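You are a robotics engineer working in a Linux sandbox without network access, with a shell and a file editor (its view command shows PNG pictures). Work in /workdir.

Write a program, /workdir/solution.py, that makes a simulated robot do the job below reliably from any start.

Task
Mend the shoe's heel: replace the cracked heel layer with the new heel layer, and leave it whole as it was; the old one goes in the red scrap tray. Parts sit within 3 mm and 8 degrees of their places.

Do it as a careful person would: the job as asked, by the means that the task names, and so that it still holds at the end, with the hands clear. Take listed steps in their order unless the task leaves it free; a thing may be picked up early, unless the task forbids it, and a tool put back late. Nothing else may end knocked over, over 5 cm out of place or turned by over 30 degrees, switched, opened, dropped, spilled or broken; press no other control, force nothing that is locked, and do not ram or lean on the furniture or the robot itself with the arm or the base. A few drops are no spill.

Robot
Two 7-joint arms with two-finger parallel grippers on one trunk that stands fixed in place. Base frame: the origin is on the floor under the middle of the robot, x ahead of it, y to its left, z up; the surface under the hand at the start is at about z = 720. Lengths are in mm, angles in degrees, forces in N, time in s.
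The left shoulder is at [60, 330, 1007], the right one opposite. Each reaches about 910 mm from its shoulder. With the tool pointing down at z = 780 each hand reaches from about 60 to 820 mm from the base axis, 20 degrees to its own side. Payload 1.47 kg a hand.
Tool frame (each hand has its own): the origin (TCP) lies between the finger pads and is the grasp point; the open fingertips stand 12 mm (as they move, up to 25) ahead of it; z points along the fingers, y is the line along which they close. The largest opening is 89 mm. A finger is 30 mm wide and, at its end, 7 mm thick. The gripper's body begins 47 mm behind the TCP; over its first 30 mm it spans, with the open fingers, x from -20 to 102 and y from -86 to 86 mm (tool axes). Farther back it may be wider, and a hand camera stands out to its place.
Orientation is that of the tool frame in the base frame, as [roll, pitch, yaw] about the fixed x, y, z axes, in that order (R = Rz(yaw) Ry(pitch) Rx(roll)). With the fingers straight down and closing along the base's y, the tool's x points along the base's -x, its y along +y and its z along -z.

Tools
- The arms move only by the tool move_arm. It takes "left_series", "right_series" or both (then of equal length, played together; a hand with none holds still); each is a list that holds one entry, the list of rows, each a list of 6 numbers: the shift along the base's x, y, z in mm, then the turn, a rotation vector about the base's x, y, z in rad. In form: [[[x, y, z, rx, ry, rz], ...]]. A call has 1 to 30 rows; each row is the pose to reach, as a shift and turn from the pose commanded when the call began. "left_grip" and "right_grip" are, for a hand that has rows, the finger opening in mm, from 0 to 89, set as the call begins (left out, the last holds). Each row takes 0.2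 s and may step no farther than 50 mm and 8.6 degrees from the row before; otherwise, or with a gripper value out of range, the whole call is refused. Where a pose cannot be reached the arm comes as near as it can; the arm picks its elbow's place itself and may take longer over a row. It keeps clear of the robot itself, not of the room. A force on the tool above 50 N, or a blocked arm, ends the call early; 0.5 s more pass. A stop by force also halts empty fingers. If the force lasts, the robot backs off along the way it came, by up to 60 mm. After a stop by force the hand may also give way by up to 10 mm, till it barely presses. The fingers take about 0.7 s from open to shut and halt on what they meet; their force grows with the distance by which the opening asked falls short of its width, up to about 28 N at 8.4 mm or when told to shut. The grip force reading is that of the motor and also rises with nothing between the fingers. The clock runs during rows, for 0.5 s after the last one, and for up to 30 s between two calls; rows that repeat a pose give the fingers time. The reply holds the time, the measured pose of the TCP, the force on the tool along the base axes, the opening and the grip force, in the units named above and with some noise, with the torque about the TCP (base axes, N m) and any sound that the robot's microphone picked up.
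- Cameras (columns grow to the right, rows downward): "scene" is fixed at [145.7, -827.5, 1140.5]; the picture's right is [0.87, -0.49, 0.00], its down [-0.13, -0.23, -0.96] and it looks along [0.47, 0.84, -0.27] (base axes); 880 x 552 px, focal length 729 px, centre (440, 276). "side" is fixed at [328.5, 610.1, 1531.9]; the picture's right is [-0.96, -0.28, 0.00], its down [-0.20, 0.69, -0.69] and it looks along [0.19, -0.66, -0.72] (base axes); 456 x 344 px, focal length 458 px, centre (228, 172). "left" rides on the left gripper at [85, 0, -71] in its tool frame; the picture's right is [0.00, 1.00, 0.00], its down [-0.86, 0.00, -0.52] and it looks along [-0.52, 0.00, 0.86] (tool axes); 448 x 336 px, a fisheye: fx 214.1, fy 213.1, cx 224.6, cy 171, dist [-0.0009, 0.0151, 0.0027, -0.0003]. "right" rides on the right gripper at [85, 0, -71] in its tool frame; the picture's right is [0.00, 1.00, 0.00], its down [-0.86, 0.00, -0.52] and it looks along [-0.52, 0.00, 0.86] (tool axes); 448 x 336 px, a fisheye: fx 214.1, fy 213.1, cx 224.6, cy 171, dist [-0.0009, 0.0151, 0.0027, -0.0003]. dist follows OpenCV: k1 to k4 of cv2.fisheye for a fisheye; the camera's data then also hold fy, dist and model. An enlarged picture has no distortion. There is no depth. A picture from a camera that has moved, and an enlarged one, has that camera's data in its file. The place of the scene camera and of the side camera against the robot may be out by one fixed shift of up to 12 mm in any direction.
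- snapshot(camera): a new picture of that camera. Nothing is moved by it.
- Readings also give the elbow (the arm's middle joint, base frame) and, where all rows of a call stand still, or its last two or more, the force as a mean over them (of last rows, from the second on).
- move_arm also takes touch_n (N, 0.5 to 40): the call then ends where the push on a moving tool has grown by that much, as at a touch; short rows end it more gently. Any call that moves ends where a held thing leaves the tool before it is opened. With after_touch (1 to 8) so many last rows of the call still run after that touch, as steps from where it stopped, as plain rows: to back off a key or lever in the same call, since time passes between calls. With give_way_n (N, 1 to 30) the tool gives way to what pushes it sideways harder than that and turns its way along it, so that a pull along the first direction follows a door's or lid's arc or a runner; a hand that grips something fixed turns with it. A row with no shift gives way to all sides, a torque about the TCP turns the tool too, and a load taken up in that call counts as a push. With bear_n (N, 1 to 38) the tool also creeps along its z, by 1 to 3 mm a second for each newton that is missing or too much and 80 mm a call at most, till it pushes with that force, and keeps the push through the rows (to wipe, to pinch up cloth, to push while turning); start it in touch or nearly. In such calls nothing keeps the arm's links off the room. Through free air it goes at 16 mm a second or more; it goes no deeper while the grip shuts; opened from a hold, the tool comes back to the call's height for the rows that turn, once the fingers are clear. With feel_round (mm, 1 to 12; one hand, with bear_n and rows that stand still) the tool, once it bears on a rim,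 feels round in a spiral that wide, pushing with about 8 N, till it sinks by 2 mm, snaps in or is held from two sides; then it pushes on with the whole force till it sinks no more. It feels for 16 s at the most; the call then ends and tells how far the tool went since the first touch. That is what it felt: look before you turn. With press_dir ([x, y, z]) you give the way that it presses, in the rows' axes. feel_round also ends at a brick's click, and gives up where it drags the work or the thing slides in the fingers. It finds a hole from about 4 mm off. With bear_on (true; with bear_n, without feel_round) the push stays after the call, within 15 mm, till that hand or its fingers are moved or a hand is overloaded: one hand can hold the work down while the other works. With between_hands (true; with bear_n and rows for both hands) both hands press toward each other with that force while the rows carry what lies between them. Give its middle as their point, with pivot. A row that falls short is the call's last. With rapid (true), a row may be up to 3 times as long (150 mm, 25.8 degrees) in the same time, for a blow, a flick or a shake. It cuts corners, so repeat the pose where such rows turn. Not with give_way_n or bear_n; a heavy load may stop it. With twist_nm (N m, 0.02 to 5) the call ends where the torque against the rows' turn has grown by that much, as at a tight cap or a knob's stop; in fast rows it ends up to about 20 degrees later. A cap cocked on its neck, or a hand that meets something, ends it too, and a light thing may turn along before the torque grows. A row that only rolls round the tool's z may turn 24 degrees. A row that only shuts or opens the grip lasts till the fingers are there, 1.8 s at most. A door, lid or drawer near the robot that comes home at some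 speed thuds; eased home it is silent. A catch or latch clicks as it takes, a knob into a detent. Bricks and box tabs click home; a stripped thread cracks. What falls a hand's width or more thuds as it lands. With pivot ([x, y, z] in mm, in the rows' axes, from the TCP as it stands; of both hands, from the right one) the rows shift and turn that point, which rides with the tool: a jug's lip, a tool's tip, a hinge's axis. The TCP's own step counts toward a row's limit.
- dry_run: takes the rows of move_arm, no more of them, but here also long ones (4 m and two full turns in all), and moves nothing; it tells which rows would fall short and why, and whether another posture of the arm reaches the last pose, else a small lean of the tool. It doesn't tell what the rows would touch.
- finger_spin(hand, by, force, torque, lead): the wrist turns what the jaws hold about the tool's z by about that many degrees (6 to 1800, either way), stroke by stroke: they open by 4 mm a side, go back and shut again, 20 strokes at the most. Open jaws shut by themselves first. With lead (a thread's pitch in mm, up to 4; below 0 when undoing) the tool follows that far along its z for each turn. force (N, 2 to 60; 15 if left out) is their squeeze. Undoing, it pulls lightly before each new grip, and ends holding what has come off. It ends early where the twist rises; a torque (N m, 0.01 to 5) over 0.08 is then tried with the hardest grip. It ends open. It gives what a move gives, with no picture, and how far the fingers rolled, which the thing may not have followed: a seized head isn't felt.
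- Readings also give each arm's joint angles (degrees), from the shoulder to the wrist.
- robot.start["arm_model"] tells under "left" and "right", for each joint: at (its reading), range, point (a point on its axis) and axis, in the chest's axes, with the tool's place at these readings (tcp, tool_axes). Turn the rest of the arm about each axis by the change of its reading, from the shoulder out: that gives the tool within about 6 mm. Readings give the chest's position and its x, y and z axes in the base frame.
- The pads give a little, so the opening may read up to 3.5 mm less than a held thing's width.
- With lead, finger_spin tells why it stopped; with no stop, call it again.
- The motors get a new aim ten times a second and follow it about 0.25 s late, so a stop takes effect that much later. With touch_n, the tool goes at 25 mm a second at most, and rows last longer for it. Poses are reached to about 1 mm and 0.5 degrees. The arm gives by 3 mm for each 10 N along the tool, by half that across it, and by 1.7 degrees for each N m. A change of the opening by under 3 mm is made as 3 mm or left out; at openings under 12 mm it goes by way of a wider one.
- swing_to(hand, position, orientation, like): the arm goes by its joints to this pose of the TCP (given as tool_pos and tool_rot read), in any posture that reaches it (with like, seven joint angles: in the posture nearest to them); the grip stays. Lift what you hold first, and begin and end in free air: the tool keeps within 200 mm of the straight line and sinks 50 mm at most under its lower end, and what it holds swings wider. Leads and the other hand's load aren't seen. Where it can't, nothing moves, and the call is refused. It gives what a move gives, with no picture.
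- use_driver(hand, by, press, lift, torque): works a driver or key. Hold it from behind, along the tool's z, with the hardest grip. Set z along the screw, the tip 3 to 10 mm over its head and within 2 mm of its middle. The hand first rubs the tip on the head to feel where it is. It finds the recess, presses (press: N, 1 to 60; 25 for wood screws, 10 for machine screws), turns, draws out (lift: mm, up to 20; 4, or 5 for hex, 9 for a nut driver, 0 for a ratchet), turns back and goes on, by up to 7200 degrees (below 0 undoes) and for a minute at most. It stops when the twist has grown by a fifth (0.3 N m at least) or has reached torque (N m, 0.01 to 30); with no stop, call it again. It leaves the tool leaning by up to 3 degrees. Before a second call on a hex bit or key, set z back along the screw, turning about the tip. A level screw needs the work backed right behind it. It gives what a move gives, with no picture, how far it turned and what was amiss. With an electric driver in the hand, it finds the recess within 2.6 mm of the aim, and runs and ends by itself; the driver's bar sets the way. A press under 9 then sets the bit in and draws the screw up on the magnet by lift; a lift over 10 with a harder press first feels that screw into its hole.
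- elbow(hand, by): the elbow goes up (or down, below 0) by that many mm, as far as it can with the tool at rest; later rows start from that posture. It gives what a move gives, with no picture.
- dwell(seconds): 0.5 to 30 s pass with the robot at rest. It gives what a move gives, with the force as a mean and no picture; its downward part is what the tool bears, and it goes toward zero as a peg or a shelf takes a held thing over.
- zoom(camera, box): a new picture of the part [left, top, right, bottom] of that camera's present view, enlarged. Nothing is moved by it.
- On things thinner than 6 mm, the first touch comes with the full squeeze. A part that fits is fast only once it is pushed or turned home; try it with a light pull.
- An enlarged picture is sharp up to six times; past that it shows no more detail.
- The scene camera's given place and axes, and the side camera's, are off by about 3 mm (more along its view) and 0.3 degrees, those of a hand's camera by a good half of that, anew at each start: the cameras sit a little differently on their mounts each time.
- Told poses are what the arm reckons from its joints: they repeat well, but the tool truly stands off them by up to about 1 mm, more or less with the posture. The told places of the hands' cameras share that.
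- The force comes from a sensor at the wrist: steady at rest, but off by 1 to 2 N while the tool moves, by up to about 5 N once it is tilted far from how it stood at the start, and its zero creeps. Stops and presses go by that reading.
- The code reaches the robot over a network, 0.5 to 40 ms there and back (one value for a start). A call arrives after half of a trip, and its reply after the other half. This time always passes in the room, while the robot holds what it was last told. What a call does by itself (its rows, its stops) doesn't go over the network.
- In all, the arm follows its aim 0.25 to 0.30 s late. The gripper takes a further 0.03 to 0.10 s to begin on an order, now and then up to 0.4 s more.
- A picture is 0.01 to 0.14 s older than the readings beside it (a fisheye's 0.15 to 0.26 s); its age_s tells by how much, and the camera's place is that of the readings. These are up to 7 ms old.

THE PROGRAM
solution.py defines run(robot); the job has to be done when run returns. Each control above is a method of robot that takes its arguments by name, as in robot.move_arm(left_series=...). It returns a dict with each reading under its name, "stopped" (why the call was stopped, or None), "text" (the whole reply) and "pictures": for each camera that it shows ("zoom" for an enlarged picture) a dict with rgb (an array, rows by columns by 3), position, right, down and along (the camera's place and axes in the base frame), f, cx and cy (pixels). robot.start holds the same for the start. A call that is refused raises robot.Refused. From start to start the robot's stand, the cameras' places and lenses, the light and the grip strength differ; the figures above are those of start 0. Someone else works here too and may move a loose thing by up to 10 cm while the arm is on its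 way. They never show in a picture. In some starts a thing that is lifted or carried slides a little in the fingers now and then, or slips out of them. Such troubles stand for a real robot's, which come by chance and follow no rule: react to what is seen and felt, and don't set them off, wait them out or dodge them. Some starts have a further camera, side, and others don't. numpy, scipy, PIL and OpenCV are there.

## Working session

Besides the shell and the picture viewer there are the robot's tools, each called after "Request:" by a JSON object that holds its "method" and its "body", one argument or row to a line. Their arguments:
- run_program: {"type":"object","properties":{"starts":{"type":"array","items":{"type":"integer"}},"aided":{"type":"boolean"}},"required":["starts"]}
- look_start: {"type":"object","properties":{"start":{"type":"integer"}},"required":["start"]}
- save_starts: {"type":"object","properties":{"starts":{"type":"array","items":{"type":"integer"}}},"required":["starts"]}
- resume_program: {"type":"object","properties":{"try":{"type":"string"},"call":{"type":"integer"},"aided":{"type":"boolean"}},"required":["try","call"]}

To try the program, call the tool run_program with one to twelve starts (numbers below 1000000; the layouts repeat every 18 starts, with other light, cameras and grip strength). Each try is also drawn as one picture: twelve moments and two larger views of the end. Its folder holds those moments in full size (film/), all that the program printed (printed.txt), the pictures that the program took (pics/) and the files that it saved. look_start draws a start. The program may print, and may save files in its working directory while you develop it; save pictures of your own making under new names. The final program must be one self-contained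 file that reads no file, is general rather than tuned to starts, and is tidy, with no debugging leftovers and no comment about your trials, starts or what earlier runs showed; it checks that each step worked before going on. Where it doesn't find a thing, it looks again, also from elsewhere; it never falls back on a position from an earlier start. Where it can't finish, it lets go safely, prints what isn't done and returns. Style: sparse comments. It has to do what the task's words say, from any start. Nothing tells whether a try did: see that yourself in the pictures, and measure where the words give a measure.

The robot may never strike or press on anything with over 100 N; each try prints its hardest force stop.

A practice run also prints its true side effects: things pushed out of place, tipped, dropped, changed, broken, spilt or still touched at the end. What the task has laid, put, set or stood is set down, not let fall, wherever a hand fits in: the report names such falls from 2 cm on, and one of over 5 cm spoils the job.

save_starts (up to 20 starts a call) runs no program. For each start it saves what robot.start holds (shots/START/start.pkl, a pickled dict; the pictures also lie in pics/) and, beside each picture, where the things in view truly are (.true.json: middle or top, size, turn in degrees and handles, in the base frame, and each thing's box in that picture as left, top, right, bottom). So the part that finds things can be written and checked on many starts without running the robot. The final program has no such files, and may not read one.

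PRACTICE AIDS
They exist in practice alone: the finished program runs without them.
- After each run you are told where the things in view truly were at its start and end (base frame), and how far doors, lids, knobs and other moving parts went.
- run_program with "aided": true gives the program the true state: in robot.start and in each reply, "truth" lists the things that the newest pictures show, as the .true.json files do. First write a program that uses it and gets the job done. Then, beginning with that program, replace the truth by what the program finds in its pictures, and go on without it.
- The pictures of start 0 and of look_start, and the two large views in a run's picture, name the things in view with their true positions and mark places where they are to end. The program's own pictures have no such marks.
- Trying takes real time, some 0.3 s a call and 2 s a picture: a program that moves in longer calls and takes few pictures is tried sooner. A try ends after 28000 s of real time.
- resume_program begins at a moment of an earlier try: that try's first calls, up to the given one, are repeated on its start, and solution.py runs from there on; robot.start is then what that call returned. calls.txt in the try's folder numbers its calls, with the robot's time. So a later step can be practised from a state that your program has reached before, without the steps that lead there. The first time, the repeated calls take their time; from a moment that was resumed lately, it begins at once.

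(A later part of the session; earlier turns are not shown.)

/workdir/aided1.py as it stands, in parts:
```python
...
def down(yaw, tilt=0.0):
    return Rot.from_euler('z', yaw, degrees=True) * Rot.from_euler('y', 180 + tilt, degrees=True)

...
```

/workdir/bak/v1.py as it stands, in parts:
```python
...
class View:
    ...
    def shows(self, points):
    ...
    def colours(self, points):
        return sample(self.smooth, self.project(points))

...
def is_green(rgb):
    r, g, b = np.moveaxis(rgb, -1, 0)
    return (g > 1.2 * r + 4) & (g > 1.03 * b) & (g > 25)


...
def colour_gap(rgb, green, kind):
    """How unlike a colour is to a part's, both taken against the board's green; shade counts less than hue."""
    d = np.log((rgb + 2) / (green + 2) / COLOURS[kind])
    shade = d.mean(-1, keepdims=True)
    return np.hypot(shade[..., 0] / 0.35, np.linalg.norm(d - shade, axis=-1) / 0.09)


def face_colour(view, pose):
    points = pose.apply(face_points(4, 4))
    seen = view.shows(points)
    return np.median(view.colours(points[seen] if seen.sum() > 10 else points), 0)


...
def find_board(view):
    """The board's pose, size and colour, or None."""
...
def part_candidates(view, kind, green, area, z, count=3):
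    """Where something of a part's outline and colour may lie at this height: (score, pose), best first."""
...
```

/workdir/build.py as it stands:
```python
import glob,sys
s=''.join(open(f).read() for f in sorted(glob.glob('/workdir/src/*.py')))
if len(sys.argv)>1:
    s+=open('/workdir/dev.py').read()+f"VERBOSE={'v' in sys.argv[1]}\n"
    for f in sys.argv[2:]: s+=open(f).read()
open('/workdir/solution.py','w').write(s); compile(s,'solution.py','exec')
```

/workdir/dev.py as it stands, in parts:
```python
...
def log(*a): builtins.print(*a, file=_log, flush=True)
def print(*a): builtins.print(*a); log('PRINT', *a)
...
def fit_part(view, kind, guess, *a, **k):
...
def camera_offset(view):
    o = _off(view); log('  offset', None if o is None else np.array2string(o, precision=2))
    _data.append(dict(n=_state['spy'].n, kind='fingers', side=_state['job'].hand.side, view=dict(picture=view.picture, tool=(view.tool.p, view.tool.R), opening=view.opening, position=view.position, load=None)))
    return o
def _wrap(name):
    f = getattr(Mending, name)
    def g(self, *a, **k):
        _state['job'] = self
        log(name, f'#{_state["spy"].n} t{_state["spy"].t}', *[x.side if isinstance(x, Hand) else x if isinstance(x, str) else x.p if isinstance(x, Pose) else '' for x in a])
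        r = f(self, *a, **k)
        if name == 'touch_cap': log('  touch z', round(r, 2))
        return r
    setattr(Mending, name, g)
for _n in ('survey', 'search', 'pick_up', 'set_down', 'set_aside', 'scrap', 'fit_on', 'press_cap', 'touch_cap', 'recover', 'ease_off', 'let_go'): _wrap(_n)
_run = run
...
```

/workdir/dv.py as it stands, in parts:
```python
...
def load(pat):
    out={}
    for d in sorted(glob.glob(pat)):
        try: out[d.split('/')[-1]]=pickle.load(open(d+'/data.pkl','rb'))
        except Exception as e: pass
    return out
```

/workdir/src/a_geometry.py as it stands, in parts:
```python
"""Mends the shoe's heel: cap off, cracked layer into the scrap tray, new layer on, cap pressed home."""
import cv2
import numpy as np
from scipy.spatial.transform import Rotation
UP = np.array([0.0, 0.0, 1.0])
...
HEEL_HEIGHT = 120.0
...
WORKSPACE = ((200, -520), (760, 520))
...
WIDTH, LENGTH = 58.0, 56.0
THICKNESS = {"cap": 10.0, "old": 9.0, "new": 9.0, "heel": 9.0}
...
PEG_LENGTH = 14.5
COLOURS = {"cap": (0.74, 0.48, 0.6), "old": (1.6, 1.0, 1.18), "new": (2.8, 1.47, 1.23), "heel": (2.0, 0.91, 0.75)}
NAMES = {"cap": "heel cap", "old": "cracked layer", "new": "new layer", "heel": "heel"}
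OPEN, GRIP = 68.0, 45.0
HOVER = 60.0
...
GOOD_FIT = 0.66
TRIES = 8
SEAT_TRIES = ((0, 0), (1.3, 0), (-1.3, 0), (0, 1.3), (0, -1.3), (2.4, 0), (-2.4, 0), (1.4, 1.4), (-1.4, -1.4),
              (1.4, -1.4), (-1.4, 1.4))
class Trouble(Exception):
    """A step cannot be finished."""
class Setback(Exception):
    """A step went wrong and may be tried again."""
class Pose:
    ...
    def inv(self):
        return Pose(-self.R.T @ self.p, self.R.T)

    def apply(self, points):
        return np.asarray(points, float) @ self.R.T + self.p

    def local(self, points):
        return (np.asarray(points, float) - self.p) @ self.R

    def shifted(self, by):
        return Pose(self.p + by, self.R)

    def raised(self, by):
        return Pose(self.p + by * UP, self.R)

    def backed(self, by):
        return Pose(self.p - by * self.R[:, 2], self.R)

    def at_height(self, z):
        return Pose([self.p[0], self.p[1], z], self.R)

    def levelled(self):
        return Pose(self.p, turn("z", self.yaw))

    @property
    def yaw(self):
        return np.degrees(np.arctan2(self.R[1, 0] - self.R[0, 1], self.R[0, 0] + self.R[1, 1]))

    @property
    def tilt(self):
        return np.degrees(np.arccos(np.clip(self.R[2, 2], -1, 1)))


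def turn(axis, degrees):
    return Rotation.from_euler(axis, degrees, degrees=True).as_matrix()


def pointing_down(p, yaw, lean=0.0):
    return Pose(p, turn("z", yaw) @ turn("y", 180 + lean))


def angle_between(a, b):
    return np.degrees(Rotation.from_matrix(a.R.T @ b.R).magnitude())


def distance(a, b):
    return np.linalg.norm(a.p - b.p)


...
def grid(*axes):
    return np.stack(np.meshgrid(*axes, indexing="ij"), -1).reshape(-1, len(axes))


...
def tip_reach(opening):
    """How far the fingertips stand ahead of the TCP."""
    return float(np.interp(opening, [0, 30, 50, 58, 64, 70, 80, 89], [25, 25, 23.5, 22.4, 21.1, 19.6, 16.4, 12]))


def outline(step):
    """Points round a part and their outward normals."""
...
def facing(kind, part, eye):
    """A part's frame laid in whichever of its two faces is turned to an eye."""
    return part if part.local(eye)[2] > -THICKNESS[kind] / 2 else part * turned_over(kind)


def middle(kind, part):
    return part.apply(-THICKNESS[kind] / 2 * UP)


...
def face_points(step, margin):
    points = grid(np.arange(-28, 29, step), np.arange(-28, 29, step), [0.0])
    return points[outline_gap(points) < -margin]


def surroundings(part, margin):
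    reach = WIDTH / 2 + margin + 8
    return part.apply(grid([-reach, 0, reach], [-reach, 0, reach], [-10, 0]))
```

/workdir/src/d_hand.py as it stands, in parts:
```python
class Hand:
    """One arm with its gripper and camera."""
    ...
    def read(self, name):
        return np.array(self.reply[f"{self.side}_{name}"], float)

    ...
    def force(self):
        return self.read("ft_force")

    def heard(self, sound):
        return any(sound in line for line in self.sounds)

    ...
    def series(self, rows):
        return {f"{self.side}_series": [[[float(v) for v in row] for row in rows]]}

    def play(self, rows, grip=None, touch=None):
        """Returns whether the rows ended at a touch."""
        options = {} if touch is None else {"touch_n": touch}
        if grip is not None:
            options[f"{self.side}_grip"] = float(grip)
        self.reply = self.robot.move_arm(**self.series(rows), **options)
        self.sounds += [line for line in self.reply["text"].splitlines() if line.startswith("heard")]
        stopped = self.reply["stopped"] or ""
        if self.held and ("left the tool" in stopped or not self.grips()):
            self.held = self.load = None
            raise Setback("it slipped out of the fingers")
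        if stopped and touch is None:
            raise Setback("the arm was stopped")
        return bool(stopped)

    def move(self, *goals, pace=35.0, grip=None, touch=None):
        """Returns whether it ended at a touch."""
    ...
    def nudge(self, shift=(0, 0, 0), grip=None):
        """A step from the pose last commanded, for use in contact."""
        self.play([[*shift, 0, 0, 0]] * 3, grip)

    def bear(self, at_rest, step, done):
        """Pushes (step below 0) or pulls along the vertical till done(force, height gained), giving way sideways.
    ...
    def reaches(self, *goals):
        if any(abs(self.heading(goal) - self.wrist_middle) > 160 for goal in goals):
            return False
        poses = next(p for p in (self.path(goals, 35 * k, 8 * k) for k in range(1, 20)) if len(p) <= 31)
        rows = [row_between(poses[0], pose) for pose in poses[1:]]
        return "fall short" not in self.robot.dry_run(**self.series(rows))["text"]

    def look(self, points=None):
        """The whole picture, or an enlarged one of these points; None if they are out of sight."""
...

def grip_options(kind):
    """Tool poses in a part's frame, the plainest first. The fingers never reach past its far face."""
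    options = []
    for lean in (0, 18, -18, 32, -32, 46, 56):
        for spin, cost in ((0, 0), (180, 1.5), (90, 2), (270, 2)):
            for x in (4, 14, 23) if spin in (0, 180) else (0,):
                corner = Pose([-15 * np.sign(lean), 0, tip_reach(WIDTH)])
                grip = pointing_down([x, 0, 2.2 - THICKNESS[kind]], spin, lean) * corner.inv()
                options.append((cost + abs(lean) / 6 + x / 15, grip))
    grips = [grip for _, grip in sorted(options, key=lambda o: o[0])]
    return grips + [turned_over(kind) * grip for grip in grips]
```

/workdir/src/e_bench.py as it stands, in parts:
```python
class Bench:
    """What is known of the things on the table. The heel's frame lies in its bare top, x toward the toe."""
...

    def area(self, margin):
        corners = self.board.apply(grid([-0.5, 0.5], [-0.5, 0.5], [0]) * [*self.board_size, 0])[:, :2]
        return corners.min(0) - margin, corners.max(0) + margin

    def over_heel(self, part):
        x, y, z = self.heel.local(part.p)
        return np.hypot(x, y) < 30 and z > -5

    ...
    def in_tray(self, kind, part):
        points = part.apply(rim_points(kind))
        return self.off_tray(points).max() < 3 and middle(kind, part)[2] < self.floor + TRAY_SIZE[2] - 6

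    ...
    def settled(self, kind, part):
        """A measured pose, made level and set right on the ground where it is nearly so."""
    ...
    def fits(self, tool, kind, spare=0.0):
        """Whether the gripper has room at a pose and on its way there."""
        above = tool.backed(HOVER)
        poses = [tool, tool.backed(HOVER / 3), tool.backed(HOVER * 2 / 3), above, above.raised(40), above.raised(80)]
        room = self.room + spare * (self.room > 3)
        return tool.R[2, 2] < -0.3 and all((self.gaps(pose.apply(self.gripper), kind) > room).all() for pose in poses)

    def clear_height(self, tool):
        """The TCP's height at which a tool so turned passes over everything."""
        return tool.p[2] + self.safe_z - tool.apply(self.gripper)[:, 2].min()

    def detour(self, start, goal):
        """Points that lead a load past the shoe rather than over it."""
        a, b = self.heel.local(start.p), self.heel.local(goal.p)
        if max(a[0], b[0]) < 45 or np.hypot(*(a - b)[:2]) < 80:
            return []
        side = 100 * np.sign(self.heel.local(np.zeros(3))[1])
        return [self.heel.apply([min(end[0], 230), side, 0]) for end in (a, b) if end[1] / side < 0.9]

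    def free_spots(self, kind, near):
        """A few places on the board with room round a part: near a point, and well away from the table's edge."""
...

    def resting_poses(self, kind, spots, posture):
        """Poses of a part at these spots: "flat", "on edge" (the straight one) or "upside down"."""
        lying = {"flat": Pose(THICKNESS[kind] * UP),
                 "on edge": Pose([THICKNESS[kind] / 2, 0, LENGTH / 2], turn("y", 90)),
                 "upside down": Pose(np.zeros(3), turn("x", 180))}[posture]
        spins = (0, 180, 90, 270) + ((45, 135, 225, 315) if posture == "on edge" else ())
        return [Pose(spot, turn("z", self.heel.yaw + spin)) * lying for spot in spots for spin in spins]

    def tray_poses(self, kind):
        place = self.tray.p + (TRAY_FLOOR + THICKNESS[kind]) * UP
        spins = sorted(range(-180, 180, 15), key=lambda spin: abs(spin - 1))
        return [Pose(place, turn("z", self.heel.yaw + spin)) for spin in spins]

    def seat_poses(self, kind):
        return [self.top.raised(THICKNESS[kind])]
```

```bash
cd /workdir && cp -r src bak/src_ctx2 && cat > src/f_job.py <<'EOF'


class Mending:
    def __init__(self, robot):
        self.hands = [Hand(robot, "left"), Hand(robot, "right")]
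        self.bench = Bench()
        self.hand = self.hands[0]
        self.lost_at = None
        self.cap_touch = None

    # Moving about

    def use(self, hand):
        for other in self.hands:
            if other is not hand:
                self.rest(other)
        self.hand = hand
        return hand

    def hand_for(self, point):
        return self.use(self.hands[0 if point[1] > -40 else 1])

    def rest(self, hand):
        pose = pointing_down([380, 340 * hand.sign, self.bench.safe_z + 170], -90)
        if distance(hand.pose, pose) > 20:
            self.travel(hand, pose)

    def way_to(self, hand, start, goal):
        z = max(self.bench.clear_height(pose, hand.load) for pose in (start, goal))
        way = [start.at_height(z)] if start.p[2] < z else []
        if hand.held:
            way += [Pose([x, y, z], start.R) for x, y, _ in self.bench.detour(start, goal)]
        return way + [goal.at_height(max(z, goal.p[2]))]

    def travel(self, hand, goal):
        way = self.way_to(hand, hand.pose, goal)
        if np.linalg.norm((goal.p - hand.pose.p)[:2]) > 15 or angle_between(hand.pose, goal) > 10:
            hand.move(*way, grip=None if hand.held else OPEN)
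        self.approach(hand, goal)

    def approach(self, hand, goal):
        low = goal.p[2] < min(hand.pose.p[2], self.bench.clear_height(goal, hand.load))
        if distance(hand.pose, goal) > 1 or angle_between(hand.pose, goal) > 1:
            if hand.move(goal, touch=5.0 if low else None):
                raise Setback("something is in the way")

    def can_reach(self, hand, *tools):
        way, start = [], hand.pose
        for tool in tools:
            way += self.way_to(hand, start, tool.backed(HOVER)) + [tool]
            start = tool
        return hand.reaches(*way)

    # Looking

    def views(self, near=None):
        """Whole pictures from more and more places, first round a point; yields the hand and its view."""
        bench = self.bench
        if near is None:
            for hand in self.hands:
                yield hand, hand.look()
        centre = np.mean(WORKSPACE, 0) if bench.board is None else bench.board.p[:2]
        points = ([] if near is None else [near[:2]]) + [centre + [0, y] for y in (170, -170, 0)]
        for shifts in (((-60, 0), (0, -40), (100, 0)), ((-130, -60), (40, 70), (140, -70))):
            for point in points:
                for shift in shifts:
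                    pose = pointing_down([*(point + shift), bench.safe_z + 100], -90)
                    hand = self.hand_for(pose.p)
                    if hand.reaches(*self.way_to(hand, hand.pose, pose)):
                        self.travel(hand, pose)
                        yield hand, hand.look()

    def calibrate(self, hand):
        """Finds where the hand's camera truly sits, from its own fingers against a plain ground."""
        if hand.calibrated:
            return
        found = []
        for x, y in ((-30, 280), (-60, 350), (-10, 240), (-70, 300), (-40, 400), (-90, 200)):
            place = self.bench.board.p + [x, 150 + y * hand.sign, 0]
            self.travel(hand, pointing_down(place, -90).at_height(self.bench.safe_z + 25))
            offset = camera_offset(hand.look(hand.pose.apply(grid([-22, 22], [-48, 48], [-20, 28]))))
            if offset is not None:
                like = [other for other in found if np.linalg.norm(other - offset) < 0.8]
                found = like + [offset] if like else found + [offset]
                if like:
                    break
        if not found:
            raise Trouble(f"the {hand.side} camera does not show its fingers clearly")
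        hand.offset, hand.calibrated = np.median(found, 0), True

    def inspect(self, hand, kind, guess, aside=8.0, deep=5.0, yaw=6.0, may_tilt=False):
        """The pose of a part that lies near a guess, or None."""
        view = hand.look(surroundings(guess, aside))
        if view is None:
            return None
        pose, agreement = fit_part(view, kind, guess, aside, deep, yaw)
        if may_tilt:
            for start, bounds in ((pose, (2, 2, 2, 4, 4)), (guess, (min(aside, 8), max(deep, 8), 8, 30, 30))):
                if agreement < 0.85:
                    tilted, better = fit_part(view, kind, start, *bounds)
                    if better > agreement + 0.06:
                        pose, agreement = tilted, better
        colour = face_colour(view, facing(kind, pose, view.position))
        gaps = {k: colour_gap(colour, self.bench.green, k) for k in COLOURS}
        if agreement < GOOD_FIT or gaps[kind] > min(3.5, min(gaps.values()) + 1):
            return None
        return self.bench.settled(kind, pose)

    def search(self, kind, heights, near=None, may_tilt=False):
        """Looks from place after place for a part whose face lies at about one of these heights."""
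        bench = self.bench
        others = [middle(k, pose) for k, pose in bench.loose.items() if k != kind]
        if bench.heel is not None and kind != bench.top_kind:
            others.append(middle(bench.top_kind, bench.top))
        for hand, view in self.views(near):
            found = [c for z in heights for c in part_candidates(view, kind, bench.green, bench.area(110), z)]
            for score, guess in sorted(found, key=lambda c: -c[0])[:4]:
                pose = self.inspect(hand, kind, guess, 8, 22, 8, may_tilt) if score > 0.3 else None
                if pose is not None and all(np.linalg.norm(middle(kind, pose) - other) > 6 for other in others):
                    return pose
        raise Trouble(f"the {NAMES[kind]} was not found")

    def find_heel(self):
        bench = self.bench
        z = bench.floor + HEEL_HEIGHT
        near = None if bench.heel is None else bench.heel.p
        bench.heel = self.search(bench.top_kind, [z + bench.stack_height], near).levelled().at_height(z)

    def measure_heel(self, hand):
        """Takes the heel's place anew from the face on top of it."""
        bench = self.bench
        top = self.inspect(hand, bench.top_kind, bench.top, aside=10 if self.cap_touch else 14)
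        if top is None or (self.cap_touch and abs(top.p[2] - bench.top.p[2]) > 4):
            return False
        if self.cap_touch:
            ray = top.p - (hand.pose * hand.mount).p
            top = top.shifted(ray / ray[2] * (bench.top.p[2] - top.p[2]))
        bench.heel = top.levelled().raised(-bench.stack_height)
        return True

    def hover_over_heel(self, hand):
        for _ in range(4):
            self.travel(hand, (self.bench.top * grip_options("cap")[0]).raised(HOVER))
            if self.measure_heel(hand):
                return
            self.find_heel()
            self.use(hand)
        raise Trouble("the heel cannot be made out")

    def find_tray(self):
        for _, view in self.views():
            tray = find_tray(view, self.bench.area(150), self.bench.floor)
            if tray is not None:
                self.bench.tray = tray
                return
        raise Trouble("the scrap tray was not found")

    def locate(self, kind):
        bench = self.bench
        if kind in bench.stack:
            return bench.top
        if kind not in bench.loose:
            heights = bench.floor + THICKNESS[kind] + np.array([4, HEEL_HEIGHT - 16, HEEL_HEIGHT + 12])
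            fell = self.lost_at is not None
            bench.loose[kind] = self.search(kind, heights if fell else heights[:1], self.lost_at, may_tilt=fell)
        return bench.loose[kind]

    def see_again(self, hand, kind):
        bench = self.bench
        if kind in bench.stack:
            if not self.measure_heel(hand):
                raise Setback("the heel is not where it was")
            return bench.top
        known = bench.loose.pop(kind)
        part = self.inspect(hand, kind, known, aside=10, deep=8, may_tilt=True)
        if part is None:
            self.lost_at = known.p
            raise Setback("it is not where it was")
        bench.loose[kind] = part
        return part

    def measure_load(self, hand):
        """Finds how the part sits in the fingers."""
        guess = hand.pose * hand.load
        across = abs(hand.load.R[1, 1]) > 0.7
        squeeze = [1, min(hand.opening / WIDTH, 1), 1] if across else [min(hand.opening / LENGTH, 1), 1, 1]
        for aside, deep, swing in ((4, 3, 5), (12, 8, 30), (28, 22, 30)):
            view = hand.look(surroundings(guess, aside))
            view.load = None
            tilts = (swing, 2) if across else (2, swing)
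            pose, agreement = fit_part(view, hand.held, guess, aside, deep, 3, *tilts, squeeze)
            if agreement > GOOD_FIT and abs(hand.pose.local(pose.p)[1]) < 3:
                hand.load = hand.pose.inv() * pose
                return True
        return False

    def green_share(self, hand, goal):
        """From above a goal: the share of the ground in sight there that is bare board."""
        tool = goal * hand.load.inv()
        self.travel(hand, tool.at_height(self.bench.clear_height(tool, hand.load)))
        view = hand.look()
        ground = (face_points(3, 0) * 1.25 + middle(hand.held, goal)) * [1, 1, 0] + self.bench.floor * UP
        seen = view.shows(ground)
        return is_green(view.colours(ground[seen] if seen.any() else ground)).mean()

    def touch_cap(self, hand):
        """Brings the shut fingertips down on the cap's middle; returns the height of its face."""
        tool = self.bench.top * pointing_down([1, 0, tip_reach(0)], 0)
        hand.nudge(grip=0)
        self.approach(hand, tool.raised(14))
        if not hand.move(tool.raised(-10), pace=1.5, touch=2.5):
            raise Setback("the fingers did not meet the cap")
        return hand.pose.p[2] - tip_reach(0)

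    # Choosing

    def choose_grip(self, kind, part, goals):
        """A hand and a grip for a part, and whether they serve at one of its goals or only to lay it down better."""
        bench = self.bench
        hands = self.hands if np.mean([pose.p[1] for pose in [part] + goals[:1]]) > -20 else self.hands[::-1]
        grips = bench.grips(kind, part)
        within_reach = lru_cache(None)(lambda hand, grip: self.can_reach(self.use(hand), part * grip))
        for stage in [goals] + bench.resting_poses(kind, part.p):
            for hand, grip in product(hands, grips):
                roomy = bench.roomy_goals(kind, grip, stage)
                if any(within_reach(hand, grip) and self.can_reach(self.use(hand), part * grip, goal * grip)
                       for goal in islice(roomy, 8)):
                    return hand, grip, stage is goals
        raise Trouble(f"the {NAMES[kind]} lies where no hand can take it")

    def reachable_goals(self, hand, goals):
        grip = hand.load.inv()
        return (goal for goal in self.bench.roomy_goals(hand.held, grip, goals) if self.can_reach(hand, goal * grip))

    # Handling

    def reach_for(self, hand, kind, grip):
        """Brings the open fingers round the part; returns its pose as seen from there."""
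        bench = self.bench
        if kind in bench.stack:
            self.hover_over_heel(hand)
        else:
            self.travel(hand, (bench.loose[kind] * grip).backed(HOVER))
            self.see_again(hand, kind)
        for _ in range(3):
            part = self.locate(kind)
            tool = part * grip
            if not bench.fits(tool.raised(1), kind):
                raise Setback("the fingers have no room there")
            self.approach(hand, tool.backed(22))
            if hand.move(tool, pace=4, touch=4.0):
                if distance(hand.pose, tool) > 4:
                    raise Setback("the fingers met something")
                hand.nudge(-1.5 * tool.R[:, 2])
            seen = self.see_again(hand, kind)
            if distance(seen, part) < 3.5 and angle_between(seen, part) < 8:
                return seen
            hand.move(hand.pose.backed(22), pace=8)
        raise Setback("it does not stay in one place")

    def pick_up(self, hand, kind, grip):
        bench = self.bench
        self.calibrate(hand)
        part = self.reach_for(hand, kind, grip)
        hand.nudge()
        at_rest = hand.force
        hand.nudge(grip=GRIP)
        if not hand.grips():
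            hand.nudge(grip=OPEN)
            raise Setback("the fingers missed it")
        hand.held, hand.load = kind, hand.pose.inv() * part
        hand.load.p[1] = 0.0
        bench.loose.pop(kind, None)
        if kind in bench.stack:
            bench.stack.remove(kind)
        if bench.over_heel(part):
            self.ease_off(hand, at_rest)
        else:
            hand.move(hand.pose.raised(3).backed(HOVER), pace=8)

    def ease_off(self, hand, at_rest):
        """Pulls a part straight up off the pegs, giving way sideways so that the shoe stays put."""
        start = hand.pose
        hand.bear(at_rest, 1.5, lambda force, gained: gained > (3 if force > -3 else 8))
        if hand.force[2] - at_rest[2] < -4 or hand.pose.p[2] < start.p[2] + 2:
            hand.move(hand.pose.at_height(start.p[2]), pace=2)
            self.let_go(hand)
            raise Setback("it did not come off")
        hand.move(hand.pose.at_height(start.p[2] + 22), pace=8)

    def let_go(self, hand):
        self.lost_at = (hand.pose * hand.load).p
        hand.held = hand.load = None
        hand.nudge(grip=OPEN)
        hand.move(hand.pose.backed(HOVER), pace=12)

    def set_down(self, hand, goal):
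        kind = hand.held
        self.travel(hand, (goal * hand.load.inv()).backed(HOVER))
        self.measure_load(hand)
        tool = goal * hand.load.inv()
        self.approach(hand, tool.raised(10))
        if not hand.move(tool.raised(-8), pace=2, touch=3.0) or hand.pose.p[2] > tool.p[2] + 6:
            raise Setback("it did not come to rest on the ground")
        self.let_go(hand)
        self.bench.loose[kind] = goal
        self.see_again(hand, kind)

    def set_aside(self, hand):
        """Lays the held part on a bare place of the board, right side up if this grip allows it."""
        taken = []
        for stage in self.bench.resting_poses(hand.held, hand.pose.p):
            goals = (goal for goal in stage if all(distance(goal, other) > 40 for other in taken))
            for goal in self.reachable_goals(hand, list(goals)):
                if all(distance(goal, other) > 40 for other in taken):
                    if self.green_share(hand, goal) > 0.96:
                        return self.set_down(hand, goal)
                    taken.append(goal)
        self.unload(hand)
        raise Setback("no free place was found on the board")

    def unload(self, hand):
        """Lowers the held part just as it hangs till it meets the ground, and lets go."""
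        bench = self.bench
        spots = bench.free_spots(hand.held, hand.pose.p)
        tool = Pose(spots[0], hand.pose.R) if spots else hand.pose.at_height(bench.floor)
        self.travel(hand, tool.at_height(bench.clear_height(tool, hand.load)))
        hand.move(tool, pace=3, touch=3.0)
        self.let_go(hand)

    def scrap(self, hand):
        bench = self.bench
        goal = next(self.reachable_goals(hand, bench.tray_poses(hand.held)), None)
        if goal is None or self.green_share(hand, goal) > 0.1:
            raise Setback("the tray is not where it was")
        self.set_down(hand, goal)

    def fit_on(self, hand):
        """Lowers the held part over the pegs; where it stands on their tips, it tries again close by."""
        bench, kind = self.bench, hand.held
        if not self.measure_load(hand):
            raise Setback("its seat in the fingers is unclear")
        self.travel(hand, (bench.top * hand.load.inv()).raised(HOVER + 25) * Pose([-14, 0, 0]))
        if not self.measure_heel(hand):
            self.set_aside(hand)
            self.hover_over_heel(hand)
            raise Setback("the heel was not where it had been")
        seat, pegs = bench.seat_poses(kind)[0], PEG_LENGTH - bench.stack_height
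        self.approach(hand, (seat * hand.load.inv()).raised(pegs + 12))
        for x, y in SEAT_TRIES:
            if not self.measure_load(hand) or (seat * hand.load.inv()).tilt < 168:
                raise Setback("it has shifted in the fingers")
            tool = seat * Pose([x, y, 0]) * hand.load.inv()
            hand.move(tool.raised(pegs + 5), pace=4)
            at_rest = hand.force
            if not hand.move(tool.raised(-5), pace=1.5, touch=3.0):
                raise Setback("the heel is not under it")
            hand.bear(at_rest, -1.2, lambda force, gained: force > 7 or gained < -pegs - 4)
            if hand.pose.p[2] - tool.p[2] < 3.2:
                break
            hand.move(hand.pose.at_height(tool.p[2] + pegs + 6), pace=4)
        else:
            raise Setback("it does not go over the pegs")
        self.let_go(hand)
        bench.stack.append(kind)
        if not self.measure_heel(hand):
            bench.stack.pop()
            raise Setback("it does not sit on the heel")

    def press_cap(self, hand):
        self.touch_cap(hand)
        hand.nudge([0, 0, 3])
        hand.sounds.clear()
        hand.bear(hand.force, -1.5, lambda force, _: force > (18 if hand.heard("snap") else 40))
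        hand.nudge([0, 0, 6])
        proud = self.touch_cap(hand) - self.cap_touch
        hand.move(hand.pose.raised(30))
        hand.nudge(grip=OPEN)
        if proud > (1.5 if hand.heard("snap") else 0.6):
            raise Setback("it did not snap home")

    def transfer(self, kind, goals, put):
        """Moves a part once; returns whether that was to its goal."""
        part = self.locate(kind)
        hand, grip, direct = self.choose_grip(kind, part, goals(kind))
        self.pick_up(hand, kind, grip)
        (put if direct else self.set_aside)(hand)
        return direct

    def recover(self):
        hand = self.hand
        self.lost_at = hand.pose.p
        try:
            hand.move(hand.pose.backed(30), pace=10)
            if hand.held:
                self.measure_load(hand)
                self.set_aside(hand)
        except Setback:
            self.lost_at = hand.pose.p

    # The job: each step returns whether it is done, and is called again if not

    def survey(self):
        bench = self.bench
        board = next(filter(None, (find_board(view) for _, view in self.views())), None)
        if board is None:
            raise Trouble("the work board was not found")
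        bench.board, bench.board_size, bench.green = board
        self.find_heel()
        self.find_tray()
        self.locate("new")
        hand = self.hand_for(bench.heel.p)
        self.calibrate(hand)
        self.hover_over_heel(hand)
        self.cap_touch = self.touch_cap(hand)
        bench.heel = bench.heel.at_height(self.cap_touch - bench.stack_height)
        bench.floor = bench.heel.p[2] - HEEL_HEIGHT
        hand.move(hand.pose.raised(30))
        hand.nudge(grip=OPEN)
        return True

    def remove_cap(self):
        return self.transfer("cap", lambda kind: self.bench.resting_poses(kind, self.bench.parking)[0], self.set_aside)

    def scrap_old(self):
        self.rest(self.hand)
        self.find_tray()
        return self.transfer("old", self.bench.tray_poses, self.scrap) and self.old_in_tray()

    def old_in_tray(self):
        self.rest(self.hand)
        self.find_tray()
        return self.bench.in_tray("old", self.locate("old"))

    def fit_new(self):
        return self.transfer("new", self.bench.seat_poses, self.fit_on)

    def fit_cap(self):
        seated = self.transfer("cap", self.bench.seat_poses, self.fit_on)
        if seated:
            self.press_cap(self.hand)
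        return seated

    def persist(self, step):
        for _ in range(TRIES):
            try:
                if self.hand.held:
                    self.unload(self.hand)
                if step():
                    return
            except Setback as why:
                print(f"Setback: {why}.")
                self.recover()
        raise Trouble("the step kept going wrong")

    def withdraw(self):
        """Lets go safely and takes both hands clear."""
        for hand in [self.hand] + self.hands:
            try:
                if hand.held:
                    self.unload(hand)
                self.rest(hand)
            except Setback as why:
                print(f"The {hand.side} hand may not be clear: {why}.")


def run(robot):
    job = Mending(robot)
    steps = [("find the shoe, the tray and the new layer", job.survey),
             ("take the cap off", job.remove_cap),
             ("put the cracked layer in the scrap tray", job.scrap_old),
             ("fit the new layer", job.fit_new),
             ("press the cap home", job.fit_cap)]
    try:
        while steps:
            job.persist(steps[0][1])
            steps.pop(0)
        print("The heel is mended.")
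    except Trouble as why:
        print(f"Stopped: {why}. Not done: " + "; ".join(name for name, _ in steps) + ".")
    job.withdraw()
EOF
python3 - <<'EOF'
import re
p='/workdir/src/a_geometry.py'; s=open(p).read()
s=s.replace('import cv2\n','from functools import lru_cache\nfrom itertools import islice, product\n\nimport cv2\n').replace('TRIES = 8','TRIES = 10')
open(p,'w').write(s)

p='/workdir/src/d_hand.py'; s=open(p).read()
s=s.replace('''        self.reply = self.robot.move_arm(**self.series(rows), **options)
''','''        try:
            self.reply = self.robot.move_arm(**self.series(rows), **options)
        except self.robot.Refused:
            raise Setback("the arm refused a move") from None
''')
s=s.replace('''def grip_options(kind):''','''@lru_cache(None)
def grip_options(kind):''')
s=s.replace('''            for x in (4, 14, 23) if spin in (0, 180) else (0,):
                corner = Pose([-15 * np.sign(lean), 0, tip_reach(WIDTH)])
                grip = pointing_down([x, 0, 2.2 - THICKNESS[kind]], spin, lean) * corner.inv()
                options.append((cost + abs(lean) / 6 + x / 15, grip))''','''            for x, short in product((4, 14, 23) if spin in (0, 180) else (0,), (2.2, 4.5)):
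                corner = Pose([-15 * np.sign(lean), 0, tip_reach(WIDTH)])
                grip = pointing_down([x, 0, short - THICKNESS[kind]], spin, lean) * corner.inv()
                options.append((cost + abs(lean) / 6 + x / 15 + 2 * short, grip))''')
open(p,'w').write(s)

p='/workdir/src/e_bench.py'; s=open(p).read()
s=s.replace('''    def clear_height(self, tool):
        """The TCP's height at which a tool so turned passes over everything."""
        return tool.p[2] + self.safe_z - tool.apply(self.gripper)[:, 2].min()
''','''    def grips(self, kind, part):
        """The grips that have room at a part, first those with room to spare."""
        grips = [grip for grip in grip_options(kind) if self.fits(part * grip, kind)]
        return sorted(grips, key=lambda grip: not self.fits(part * grip, kind, spare=6))

    def roomy_goals(self, kind, grip, goals):
        """The goals at which a grip has room, first those with room to spare; on the heel it has to be upright."""
        tight = []
        for goal in goals:
            tool = (goal * grip).raised(2)
            if (tool.tilt > 170 or not self.over_heel(goal)) and self.fits(tool, kind):
                if self.fits(tool, kind, spare=6):
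                    yield goal
                else:
                    tight.append(goal)
        yield from tight

    def clear_height(self, tool, load):
        """The TCP's height at which a tool so turned passes over everything with its load."""
        points = self.gripper if load is None else np.vstack([self.gripper, load.apply(outline(6.0)[0] - 5 * UP)])
        return tool.p[2] + self.safe_z - tool.apply(points)[:, 2].min()
''')
i=s.index('    def resting_poses'); j=s.index('    def tray_poses')
s=s[:i]+'''    def resting_poses(self, kind, near):
        """Poses of a part at free places, in three lists: flat, on its straight edge, and upside down."""
        spots = self.free_spots(kind, near)
        postures = (Pose(THICKNESS[kind] * UP), Pose([THICKNESS[kind] / 2, 0, LENGTH / 2], turn("y", 90)),
                    Pose(np.zeros(3), turn("x", 180)))
        turned = [Pose(spot, turn("z", self.heel.yaw + spin)) for spot in spots for spin in (0, 180, 90, 270)]
        return [[place * posture for place in turned] for posture in postures]

'''+s[j:]
s=s.replace('''    def area(self, margin):''','''    @property
    def parking(self):
        return self.heel.p + [-110, 100, 0]

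    def area(self, margin):''')
open(p,'w').write(s)

p='/workdir/dev.py'; s=open(p).read()
s=s.replace("'ease_off', 'let_go')","'ease_off', 'let_go', 'unload', 'choose_grip')")
s=s.replace("def _wrap(name):","""_bear = Hand.bear
def _bear2(self, at_rest, step, done):
    fs = []
    def d(f, g): fs.append((round(float(f), 1), round(float(g), 1))); return done(f, g)
    try: return _bear(self, at_rest, step, d)
    finally: log('  bear', step, *[f'{f}/{g}' for f, g in fs], '->', self.pose.p, self.force - at_rest)
Hand.bear = _bear2
def _wrap(name):""")
open(p,'w').write(s)
EOF
grep -n "free_spots" -A14 bak/v1.py | sed -n 1,22p
```

```text
690:    def free_spots(self, kind, side):
691-        """Places on the board for a part, well clear of all else, the handiest first."""
692-        low, high = self.area(-40)
693-        spots = grid(*[np.arange(a, b, 10.0) for a, b in zip(low, high)], [self.floor + THICKNESS[kind]])
694-        ring = outline(12.0)[0] * 1.8
695-        spots = [spot for spot in spots if self.gaps(spot + ring - 5 * UP, kind).min() > 0]
696-        handy = self.heel.p + [-100, 100 * side, 0]
697-        return sorted(spots, key=lambda spot: np.linalg.norm(spot - handy))
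698-
699-
700-class Mending:
701-    def __init__(self, robot):
702-        self.hands = [Hand(robot, "left"), Hand(robot, "right")]
703-        self.bench = Bench()
704-        self.hand = self.hands[0]
--
1014:        for spot in bench.free_spots(kind, hand.sign):
1015-            goals = [Pose(spot, turn("z", bench.heel.yaw + spin)) for spin in (0, 180, 90, 270)]
1016-            if any(np.linalg.norm(spot - other) < 40 for other in refused):
1017-                continue
1018-            if not bench.fits(goals[0] * grip_options(kind)[0], kind, spare=8):
1019-                continue
```

```bash
cd /workdir && python3 - <<'EOF'
p='/workdir/src/e_bench.py'; s=open(p).read()
s=s.replace('''    @property
    def parking(self):
        return self.heel.p + [-110, 100, 0]

''','')
open(p,'w').write(s)
p='/workdir/src/f_job.py'; s=open(p).read()
s=s.replace("self.bench.parking","self.bench.heel.p")
s=s.replace('''        taken = []
        for stage in self.bench.resting_poses(hand.held, hand.pose.p):
            goals = (goal for goal in stage if all(distance(goal, other) > 40 for other in taken))
            for goal in self.reachable_goals(hand, list(goals)):
''','''        taken = []
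        for stage in self.bench.resting_poses(hand.held, hand.pose.p):
            for goal in self.reachable_goals(hand, stage):
''')
open(p,'w').write(s)
EOF
python3 build.py q
```

```text
(no output)
```

Request:
{"method": "run_program", "body": {
  "starts": [1,2,14],
  "aided": true
}}

```text
start 1: the program ran to its end; ended at 252 s after 186 calls; force stops 0; side effects: none; picture: runs/016_start1/film.png
truly, at the start (base frame, mm): new heel layer middle [490.0, 251.0, 741.0], turned -82.0 degrees; black rubber heel cap middle [510.0, 118.0, 864.0], turned -90.0 degrees; cracked heel layer middle [510.0, 118.0, 854.0], turned -90.0 degrees; heel scrap top [460.0, -190.0, 734.0], turned -90.0 degrees; brown shoe on its stand middle [510.0, 30.0, 797.0], turned -90.0 degrees; green work board middle [460.0, 50.0, 728.0], turned -90.0 degrees; red scrap tray middle [460.0, -190.0, 744.0], turned -90.0 degrees
truly, at the end (base frame, mm): new heel layer middle [510.0, 117.0, 854.0], turned -90.0 degrees; black rubber heel cap middle [510.0, 118.0, 864.0], turned -89.0 degrees; cracked heel layer middle [460.0, -189.0, 738.0], turned -75.0 degrees; heel scrap top [460.0, -190.0, 734.0], turned -90.0 degrees; red scrap tray middle [460.0, -190.0, 744.0], turned -90.0 degrees; cream brush cup middle [660.0, -320.0, 768.0], turned -90.0 degrees; brown shoe on its stand middle [510.0, 30.0, 797.0], turned -90.0 degrees; steel dish for used swabs middle [650.0, -450.0, 729.0], turned -2.0 degrees; green work board middle [460.0, 50.0, 728.0], turned -90.0 degrees
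The heel is mended.

start 2: the program ran to its end; ended at 226 s after 161 calls; force stops 0; side effects: none; picture: runs/016_start2/film.png
truly, at the start (base frame, mm): new heel layer middle [440.0, 201.0, 741.0], turned -82.0 degrees; black rubber heel cap middle [460.0, 68.0, 864.0], turned -90.0 degrees; cracked heel layer middle [460.0, 68.0, 854.0], turned -90.0 degrees; heel scrap top [410.0, -240.0, 734.0], turned -90.0 degrees; brown shoe on its stand middle [460.0, -20.0, 797.0], turned -90.0 degrees; red scrap tray middle [410.0, -240.0, 744.0], turned -90.0 degrees; green work board middle [410.0, 0.0, 728.0], turned -90.0 degrees; cream brush cup middle [610.0, -370.0, 768.0], turned -90.0 degrees
truly, at the end (base frame, mm): new heel layer middle [460.0, 68.0, 854.0], turned -90.0 degrees; black rubber heel cap middle [460.0, 68.0, 864.0], turned -90.0 degrees; cracked heel layer middle [411.0, -238.0, 738.0], turned -75.0 degrees; heel scrap top [410.0, -240.0, 734.0], turned -90.0 degrees; red scrap tray middle [410.0, -240.0, 744.0], turned -90.0 degrees; cream brush cup middle [610.0, -370.0, 768.0], turned -90.0 degrees; brown shoe on its stand middle [460.0, -20.0, 797.0], turned -90.0 degrees; steel dish for used swabs middle [600.0, -500.0, 729.0], turned -2.0 degrees
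The heel is mended.

start 14: the program ran to its end; ended at 238 s after 169 calls; force stops 0; side effects: none; picture: runs/016_start14/film.png
truly, at the start (base frame, mm): new heel layer middle [440.0, 201.0, 741.0], turned -82.0 degrees; black rubber heel cap middle [460.0, 68.0, 864.0], turned -90.0 degrees; cracked heel layer middle [460.0, 68.0, 854.0], turned -90.0 degrees; heel scrap top [410.0, -240.0, 734.0], turned -90.0 degrees; brown shoe on its stand middle [460.0, -20.0, 797.0], turned -90.0 degrees; red scrap tray middle [410.0, -240.0, 744.0], turned -90.0 degrees; green work board middle [410.0, 0.0, 728.0], turned -90.0 degrees
truly, at the end (base frame, mm): new heel layer middle [460.0, 68.0, 854.0], turned -90.0 degrees; black rubber heel cap middle [460.0, 68.0, 864.0], turned -90.0 degrees; cracked heel layer middle [412.0, -239.0, 738.0], turned -75.0 degrees; heel scrap top [410.0, -240.0, 734.0], turned -90.0 degrees; red scrap tray middle [410.0, -240.0, 744.0], turned -90.0 degrees; cream brush cup middle [610.0, -370.0, 768.0], turned -90.0 degrees; brown shoe on its stand middle [460.0, -20.0, 797.0], turned -90.0 degrees; steel dish for used swabs middle [600.0, -500.0, 729.0], turned -2.0 degrees
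The heel is mended.
```

```bash
cd /workdir && cut -c1-200 runs/016_start1/log.txt | sed 's/gap \[.*//' ; grep -h "bear\|PRINT" runs/016_start2/log.txt runs/016_start14/log.txt
```

```text
survey #0 t0
search #1 t0 cap  
  fit cap #3 ag 0.95 [512.  117.9 869.9] yaw -89.9 tilt 0.0 ERR [ 2.  -0.1  0.9] 0.1 truetilt 0 
search #4 t0 new  
  fit new #6 ag 0.93 [492.8 250.4 744.9] yaw -81.9 tilt 0.0 ERR [ 2.8 -0.6 -1.1] 0.1 truetilt 0 
  offset [ 2.82 -2.36 -0.89]
  offset [ 2.62 -2.16 -1.16]
  fit cap #14 ag 0.87 [510.5 117.4 870. ] yaw -89.9 tilt 0.0 ERR [ 0.5 -0.6  1. ] 0.1 truetilt 0 
touch_cap #14 t18.6 left
   #17 t24.9 l [510.2 116.6 894.2] F [ 0.4 -0.3  0.6] w 0.0 21.8 [] stopped in row 12 (left hand): the force on the tool changed by as much as 
  touch z 869.2
choose_grip #19 t27.8 cap [510.5 117.4 869.2] 
pick_up #21 t27.8 left cap [ 4.   0.  14.6]
  fit cap #23 ag 0.88 [510.2 117.2 870.3] yaw -90.0 tilt 0.0 ERR [ 0.2 -0.8  1.3] 0.0 truetilt 0 
  fit cap #26 ag 0.93 [510.2 117.3 870.3] yaw -89.9 tilt 0.0 ERR [ 0.2 -0.7  1.3] 0.1 truetilt 0 
ease_off #28 t39.9 left 
   #33 t45.7 l [510.6 111.6 889.7] F [ 0.2 -0.3 -0.2] w 58.0 27.7 ['heard: pop'] 
  bear 1.5 0.9/0.0 0.8/0.0 -2.8/0.0 -5.6/0.0 -10.8/0.0 -0.6/5.3 -> [510.6 111.6 889.7] [-0.1 -0.1 -0.6]
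set_aside #34 t47.3 left
set_down #37 t50.0 left [415.  185.  740.2]
  fit cap #39 ag 0.92 [414.9 186.5 800.6] yaw -90.0 tilt 0.4 ERR [-0.1 -0.5  0.6] -0.0 truetilt 0 
   #41 t60.0 l [415.2 179.4 755. ] F [ 0.3 -0.3  0.1] w 58.0 27.6 [] stopped in row 7 (left hand): the force on the tool changed by as much as w
let_go #41 t60.0 left
  fit cap #44 ag 0.93 [415.4 184.5 741.1] yaw -89.9 tilt 0.0 ERR [ 0.4 -0.5  1.1] 0.1 truetilt 0 
choose_grip #60 t77.7 old [510.2 116.3 859.2] 
pick_up #62 t77.7 right old [ 4.   0.  15.6]
  offset [-3.32  1.33 -1.42]
  offset [-3.51  1.56 -1.17]
  fit old #68 ag 0.89 [510.3 117.5 858.8] yaw -89.9 tilt 0.0 ERR [ 0.3 -0.5 -0.2] 0.1 truetilt 0 
  fit old #71 ag 0.82 [510.1 117.9 859.4] yaw -89.8 tilt 0.0 ERR [ 0.1 -0.1  0.4] 0.2 truetilt 0 
ease_off #73 t94.5 right 
  bear 1.5 0.3/0.0 0.2/0.0 -0.1/1.3 0.0/2.7 -0.2/3.6 -> [510.7 114.  878.2] [ 0.1  0.  -0.2]
scrap #78 t100.8 right
set_down #81 t104.6 right [ 460.  -190.   743.2]
  fit old #83 ag 0.94 [ 459.3 -190.1  802.8] yaw -74.9 tilt 0.3 ERR [ 0.3 -0.1 -0.2] 0.1 truetilt 0 
   #85 t114.5 r [ 461.3 -192.7  758.9] F [0.1 0.  0. ] w 58.0 27.6 [] stopped in row 8 (right hand): the force on the tool changed by as much as 
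let_go #85 t114.5 right
  fit old #88 ag 0.90 [ 460.  -189.4  742.9] yaw -74.8 tilt 0.0 ERR [ 0.  -0.4 -0.1] 0.2 truetilt 0 
choose_grip #104 t132.2 new [492.8 250.4 744.9] 
pick_up #108 t136.8 left new [ 4.   0.  15.6]
  fit new #111 ag 0.95 [490.1 250.4 746.7] yaw -82.0 tilt 0.0 ERR [ 0.1 -0.6  0.7] 0.0 truetilt 0 
  fit new #114 ag 0.86 [490.  250.9 746.6] yaw -81.9 tilt 0.0 ERR [-0.  -0.1  0.6] 0.1 truetilt 0 
fit_on #117 t153.7 left
  fit new #118 ag 0.92 [490.1 250.8 809.1] yaw -82.0 tilt 0.5 ERR [ 0.1 -0.2  0.1] 0.0 truetilt 0 
  fit heel #120 ag 0.87 [510.1 117.1 850. ] yaw -89.9 tilt 0.0 ERR [ 0.1 -0.5 -0. ] 0.1 truetilt 0 
  fit new #122 ag 0.92 [511.  117.3 886.3] yaw -90.0 tilt 0.4 ERR [ 0.  -0.7  0.3] 0.0 truetilt 1 
   #124 t165.0 l [509.8 112.6 875.9] F [0.3 0.  0.6] w 58.0 28.1 [] stopped in row 16 (left hand): the force on the tool changed by as much as 
  bear -1.2 0.6/0.0 0.3/0.0 2.4/-0.2 4.9/-0.2 6.2/-0.2 7.1/-0.3 -> [510.2 112.3 875.8] [-0.3  0.1  1.2]
let_go #130 t172.0 left
  fit new #133 ag 0.94 [510.3 116.5 859.6] yaw -89.9 tilt 0.0 ERR [ 0.3 -0.5  0.6] 0.1 truetilt 0 
choose_grip #133 t175.4 cap [415.4 184.5 740.2] 
pick_up #135 t175.4 left cap [ 4.   0.  14.6]
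  fit cap #138 ag 0.93 [415.1 184.7 740.8] yaw -89.9 tilt 0.0 ERR [ 0.1 -0.3  0.8] 0.1 truetilt 0 
  fit cap #141 ag 0.92 [415.5 184.9 740.8] yaw -89.8 tilt 0.0 ERR [ 0.5 -0.1  0.8] 0.2 truetilt 0 
fit_on #144 t193.4 left
  fit cap #145 ag 0.92 [414.9 184.9 803.3] yaw -90.0 tilt 0.6 ERR [ 0.9 -0.1  0.3] -0.0 truetilt 0 
  fit new #147 ag 0.92 [510.2 116.5 859.6] yaw -89.9 tilt 0.0 ERR [ 0.2 -0.5  0.6] 0.1 truetilt 0 
  fit cap #149 ag 0.93 [510.  116.4 886.3] yaw -90.4 tilt 0.4 ERR [-0.  -0.6  0.3] -0.4 truetilt 1 
   #151 t203.1 l [509.8 112.4 887.1] F [ 0.2 -0.1  0. ] w 58.0 28.0 [] stopped in row 7 (left hand): the force on the tool changed by as much as w
  bear -1.2 0.1/0.0 0.0/0.3 1.4/-0.4 0.3/-1.5 2.7/-1.9 4.7/-2.0 6.6/-2.2 8.4/-2.2 -> [510.1 112.3 885. ] [-2.4  1.6  2.6]
let_go #159 t212.5 left
  fit cap #162 ag 0.89 [510.3 117.  871.5] yaw -89.1 tilt 0.0 ERR [0.3 0.  0.5] -0.1 truetilt 0 
press_cap #162 t215.8 left
touch_cap #162 t215.8 left
   #165 t223.1 l [510.5 114.8 895.2] F [0.4 0.1 1. ] w 0.0 22.4 [] stopped in row 11 (left hand): the force on the tool changed by as much as 
  touch z 870.2
   #178 t238.3 l [510.7 114.9 893.5] F [-3.7  3.7 18.8] w 0.0 21.6 ['heard: snap'] 
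  bear -1.5 0.0/0.0 0.1/0.0 -0.1/-1.8 0.1/-2.8 3.4/-3.1 4.6/-3.1 6.3/-3.2 9.8/-3.3 11.6/-3.6 14.2/-3.7 15.8/-3.8 16.7/-3.8 18.6/-4.7 -> [510.6 115.  894. ] [-0.9  0.5  1.5]
touch_cap #180 t240.7 left
   #183 t245.9 l [510.8 114.2 894.1] F [0.3 0.1 0.8] w 0.0 21.7 [] stopped in row 12 (left hand): the force on the tool changed by as much as 
  touch z 869.1
PRINT The heel is mended.
END 186 251.7
  bear 1.5 0.1/0.0 -0.2/0.0 -2.8/0.0 -8.4/0.0 -0.3/4.4 -> [460.2  63.6 887.9] [-0.3 -0.4 -0.3]
  bear 1.5 0.0/0.0 -0.1/0.0 -0.2/1.1 -0.1/2.0 -0.1/4.1 -> [460.3  63.6 879.2] [-0.2  0.1 -0.1]
  bear -1.2 0.9/0.0 0.9/0.0 3.3/-0.1 5.1/-0.1 6.3/-0.2 7.4/-0.2 -> [460.1  63.9 874.8] [-0.4  0.3  1.6]
  bear -1.2 0.3/0.0 0.0/0.0 2.5/-0.1 4.8/-0.3 6.5/-0.5 5.2/-2.8 6.0/-2.8 8.2/-2.9 -> [460.6  64.5 885.1] [ 0.  -0.2  0.9]
  bear -1.5 0.0/0.0 0.3/0.0 0.3/-0.8 0.6/-3.0 2.6/-3.1 5.9/-3.2 8.7/-3.3 10.9/-3.4 13.1/-3.5 15.0/-3.5 17.9/-3.6 19.9/-3.7 21.7/-4.7 -> [460.6  66.  893.7] [ 0.2 -0.9  1.3]
PRINT The heel is mended.
  bear 1.5 0.3/0.0 0.2/0.0 -2.8/0.0 -5.6/0.0 -10.6/0.0 -0.2/6.2 -> [460.7  63.2 890. ] [-0.2  0.2 -0.2]
  bear 1.5 0.4/0.0 0.4/0.0 -0.1/1.0 -0.4/1.9 -0.2/3.9 -> [459.9  63.3 879. ] [-0.2  0.1 -0.2]
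  bear -1.2 0.2/0.0 -0.1/0.2 -0.3/-0.7 -0.1/-2.4 -0.5/-3.7 0.1/-4.7 0.0/-5.8 0.1/-6.8 0.0/-8.0 0.1/-9.3 0.0/-10.3 0.1/-11.4 0.1/-12.9 0.1/-13.9 2.4/-14.2 5.1/-14.3 6.6/-14.3 9.8/-14.3 -> [459.8  63.4 874.4] [ 0.1 -0.4  1.2]
  bear -1.2 0.6/0.0 0.8/0.0 2.8/-0.1 4.8/-0.2 6.6/-0.2 9.1/-0.2 -> [460.3  63.4 884.8] [-0.1  0.1  1.3]
  bear -1.5 0.0/0.0 0.0/-0.1 0.2/-2.2 0.3/-3.2 3.2/-3.4 5.0/-3.5 6.5/-3.5 10.3/-3.7 12.2/-3.7 15.1/-3.8 16.9/-3.9 17.6/-3.9 20.9/-4.1 22.2/-4.8 -> [460.7  65.1 893.8] [-0.8  0.1  2.7]
PRINT The heel is mended.
```

```bash
cd /workdir && python3 - <<'EOF'
p='/workdir/src/f_job.py'; s=open(p).read()
s=s.replace('''        for _, view in self.views():
            tray = find_tray(view, self.bench.area(150), self.bench.floor)
            if tray is not None:
                self.bench.tray = tray
                return
''','''        bench = self.bench
        for _, view in self.views(None if bench.tray is None else bench.tray.p):
            tray = find_tray(view, bench.area(150), bench.floor)
            if tray is not None:
                bench.tray = tray
                return
''')
s=s.replace('''        self.rest(self.hand)
        self.find_tray()
        return self.transfer("old", self.bench.tray_poses, self.scrap) and self.old_in_tray()

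    def old_in_tray(self):
        self.rest(self.hand)
        self.find_tray()
        return self.bench.in_tray("old", self.locate("old"))
''','''        self.find_tray()
        if not self.transfer("old", self.bench.tray_poses, self.scrap):
            return False
        self.find_tray()
        return self.bench.in_tray("old", self.locate("old"))
''')
open(p,'w').write(s)
EOF
cat > x_weight.py <<'EOF'
def _weigh(self):
    b = self.bench; hand = self.use(self.hands[0])
    self.hover_over_heel(hand)
    tool = b.top * grip_options("cap")[0].raised(-6)
    hand.move(tool, pace=4); hand.nudge(); f0 = hand.force; hand.nudge(grip=GRIP)
    hand.bear(f0, 1.5, lambda f, g: g > 6)
    hand.look(); log(_T['brown shoe on its stand'])
    hand.move(tool, pace=2); hand.nudge(grip=OPEN); hand.move(tool.raised(60))
    raise Trouble('test')
Mending.fit_new = _weigh
EOF
python3 build.py q x_weight.py
```

```text
(no output)
```

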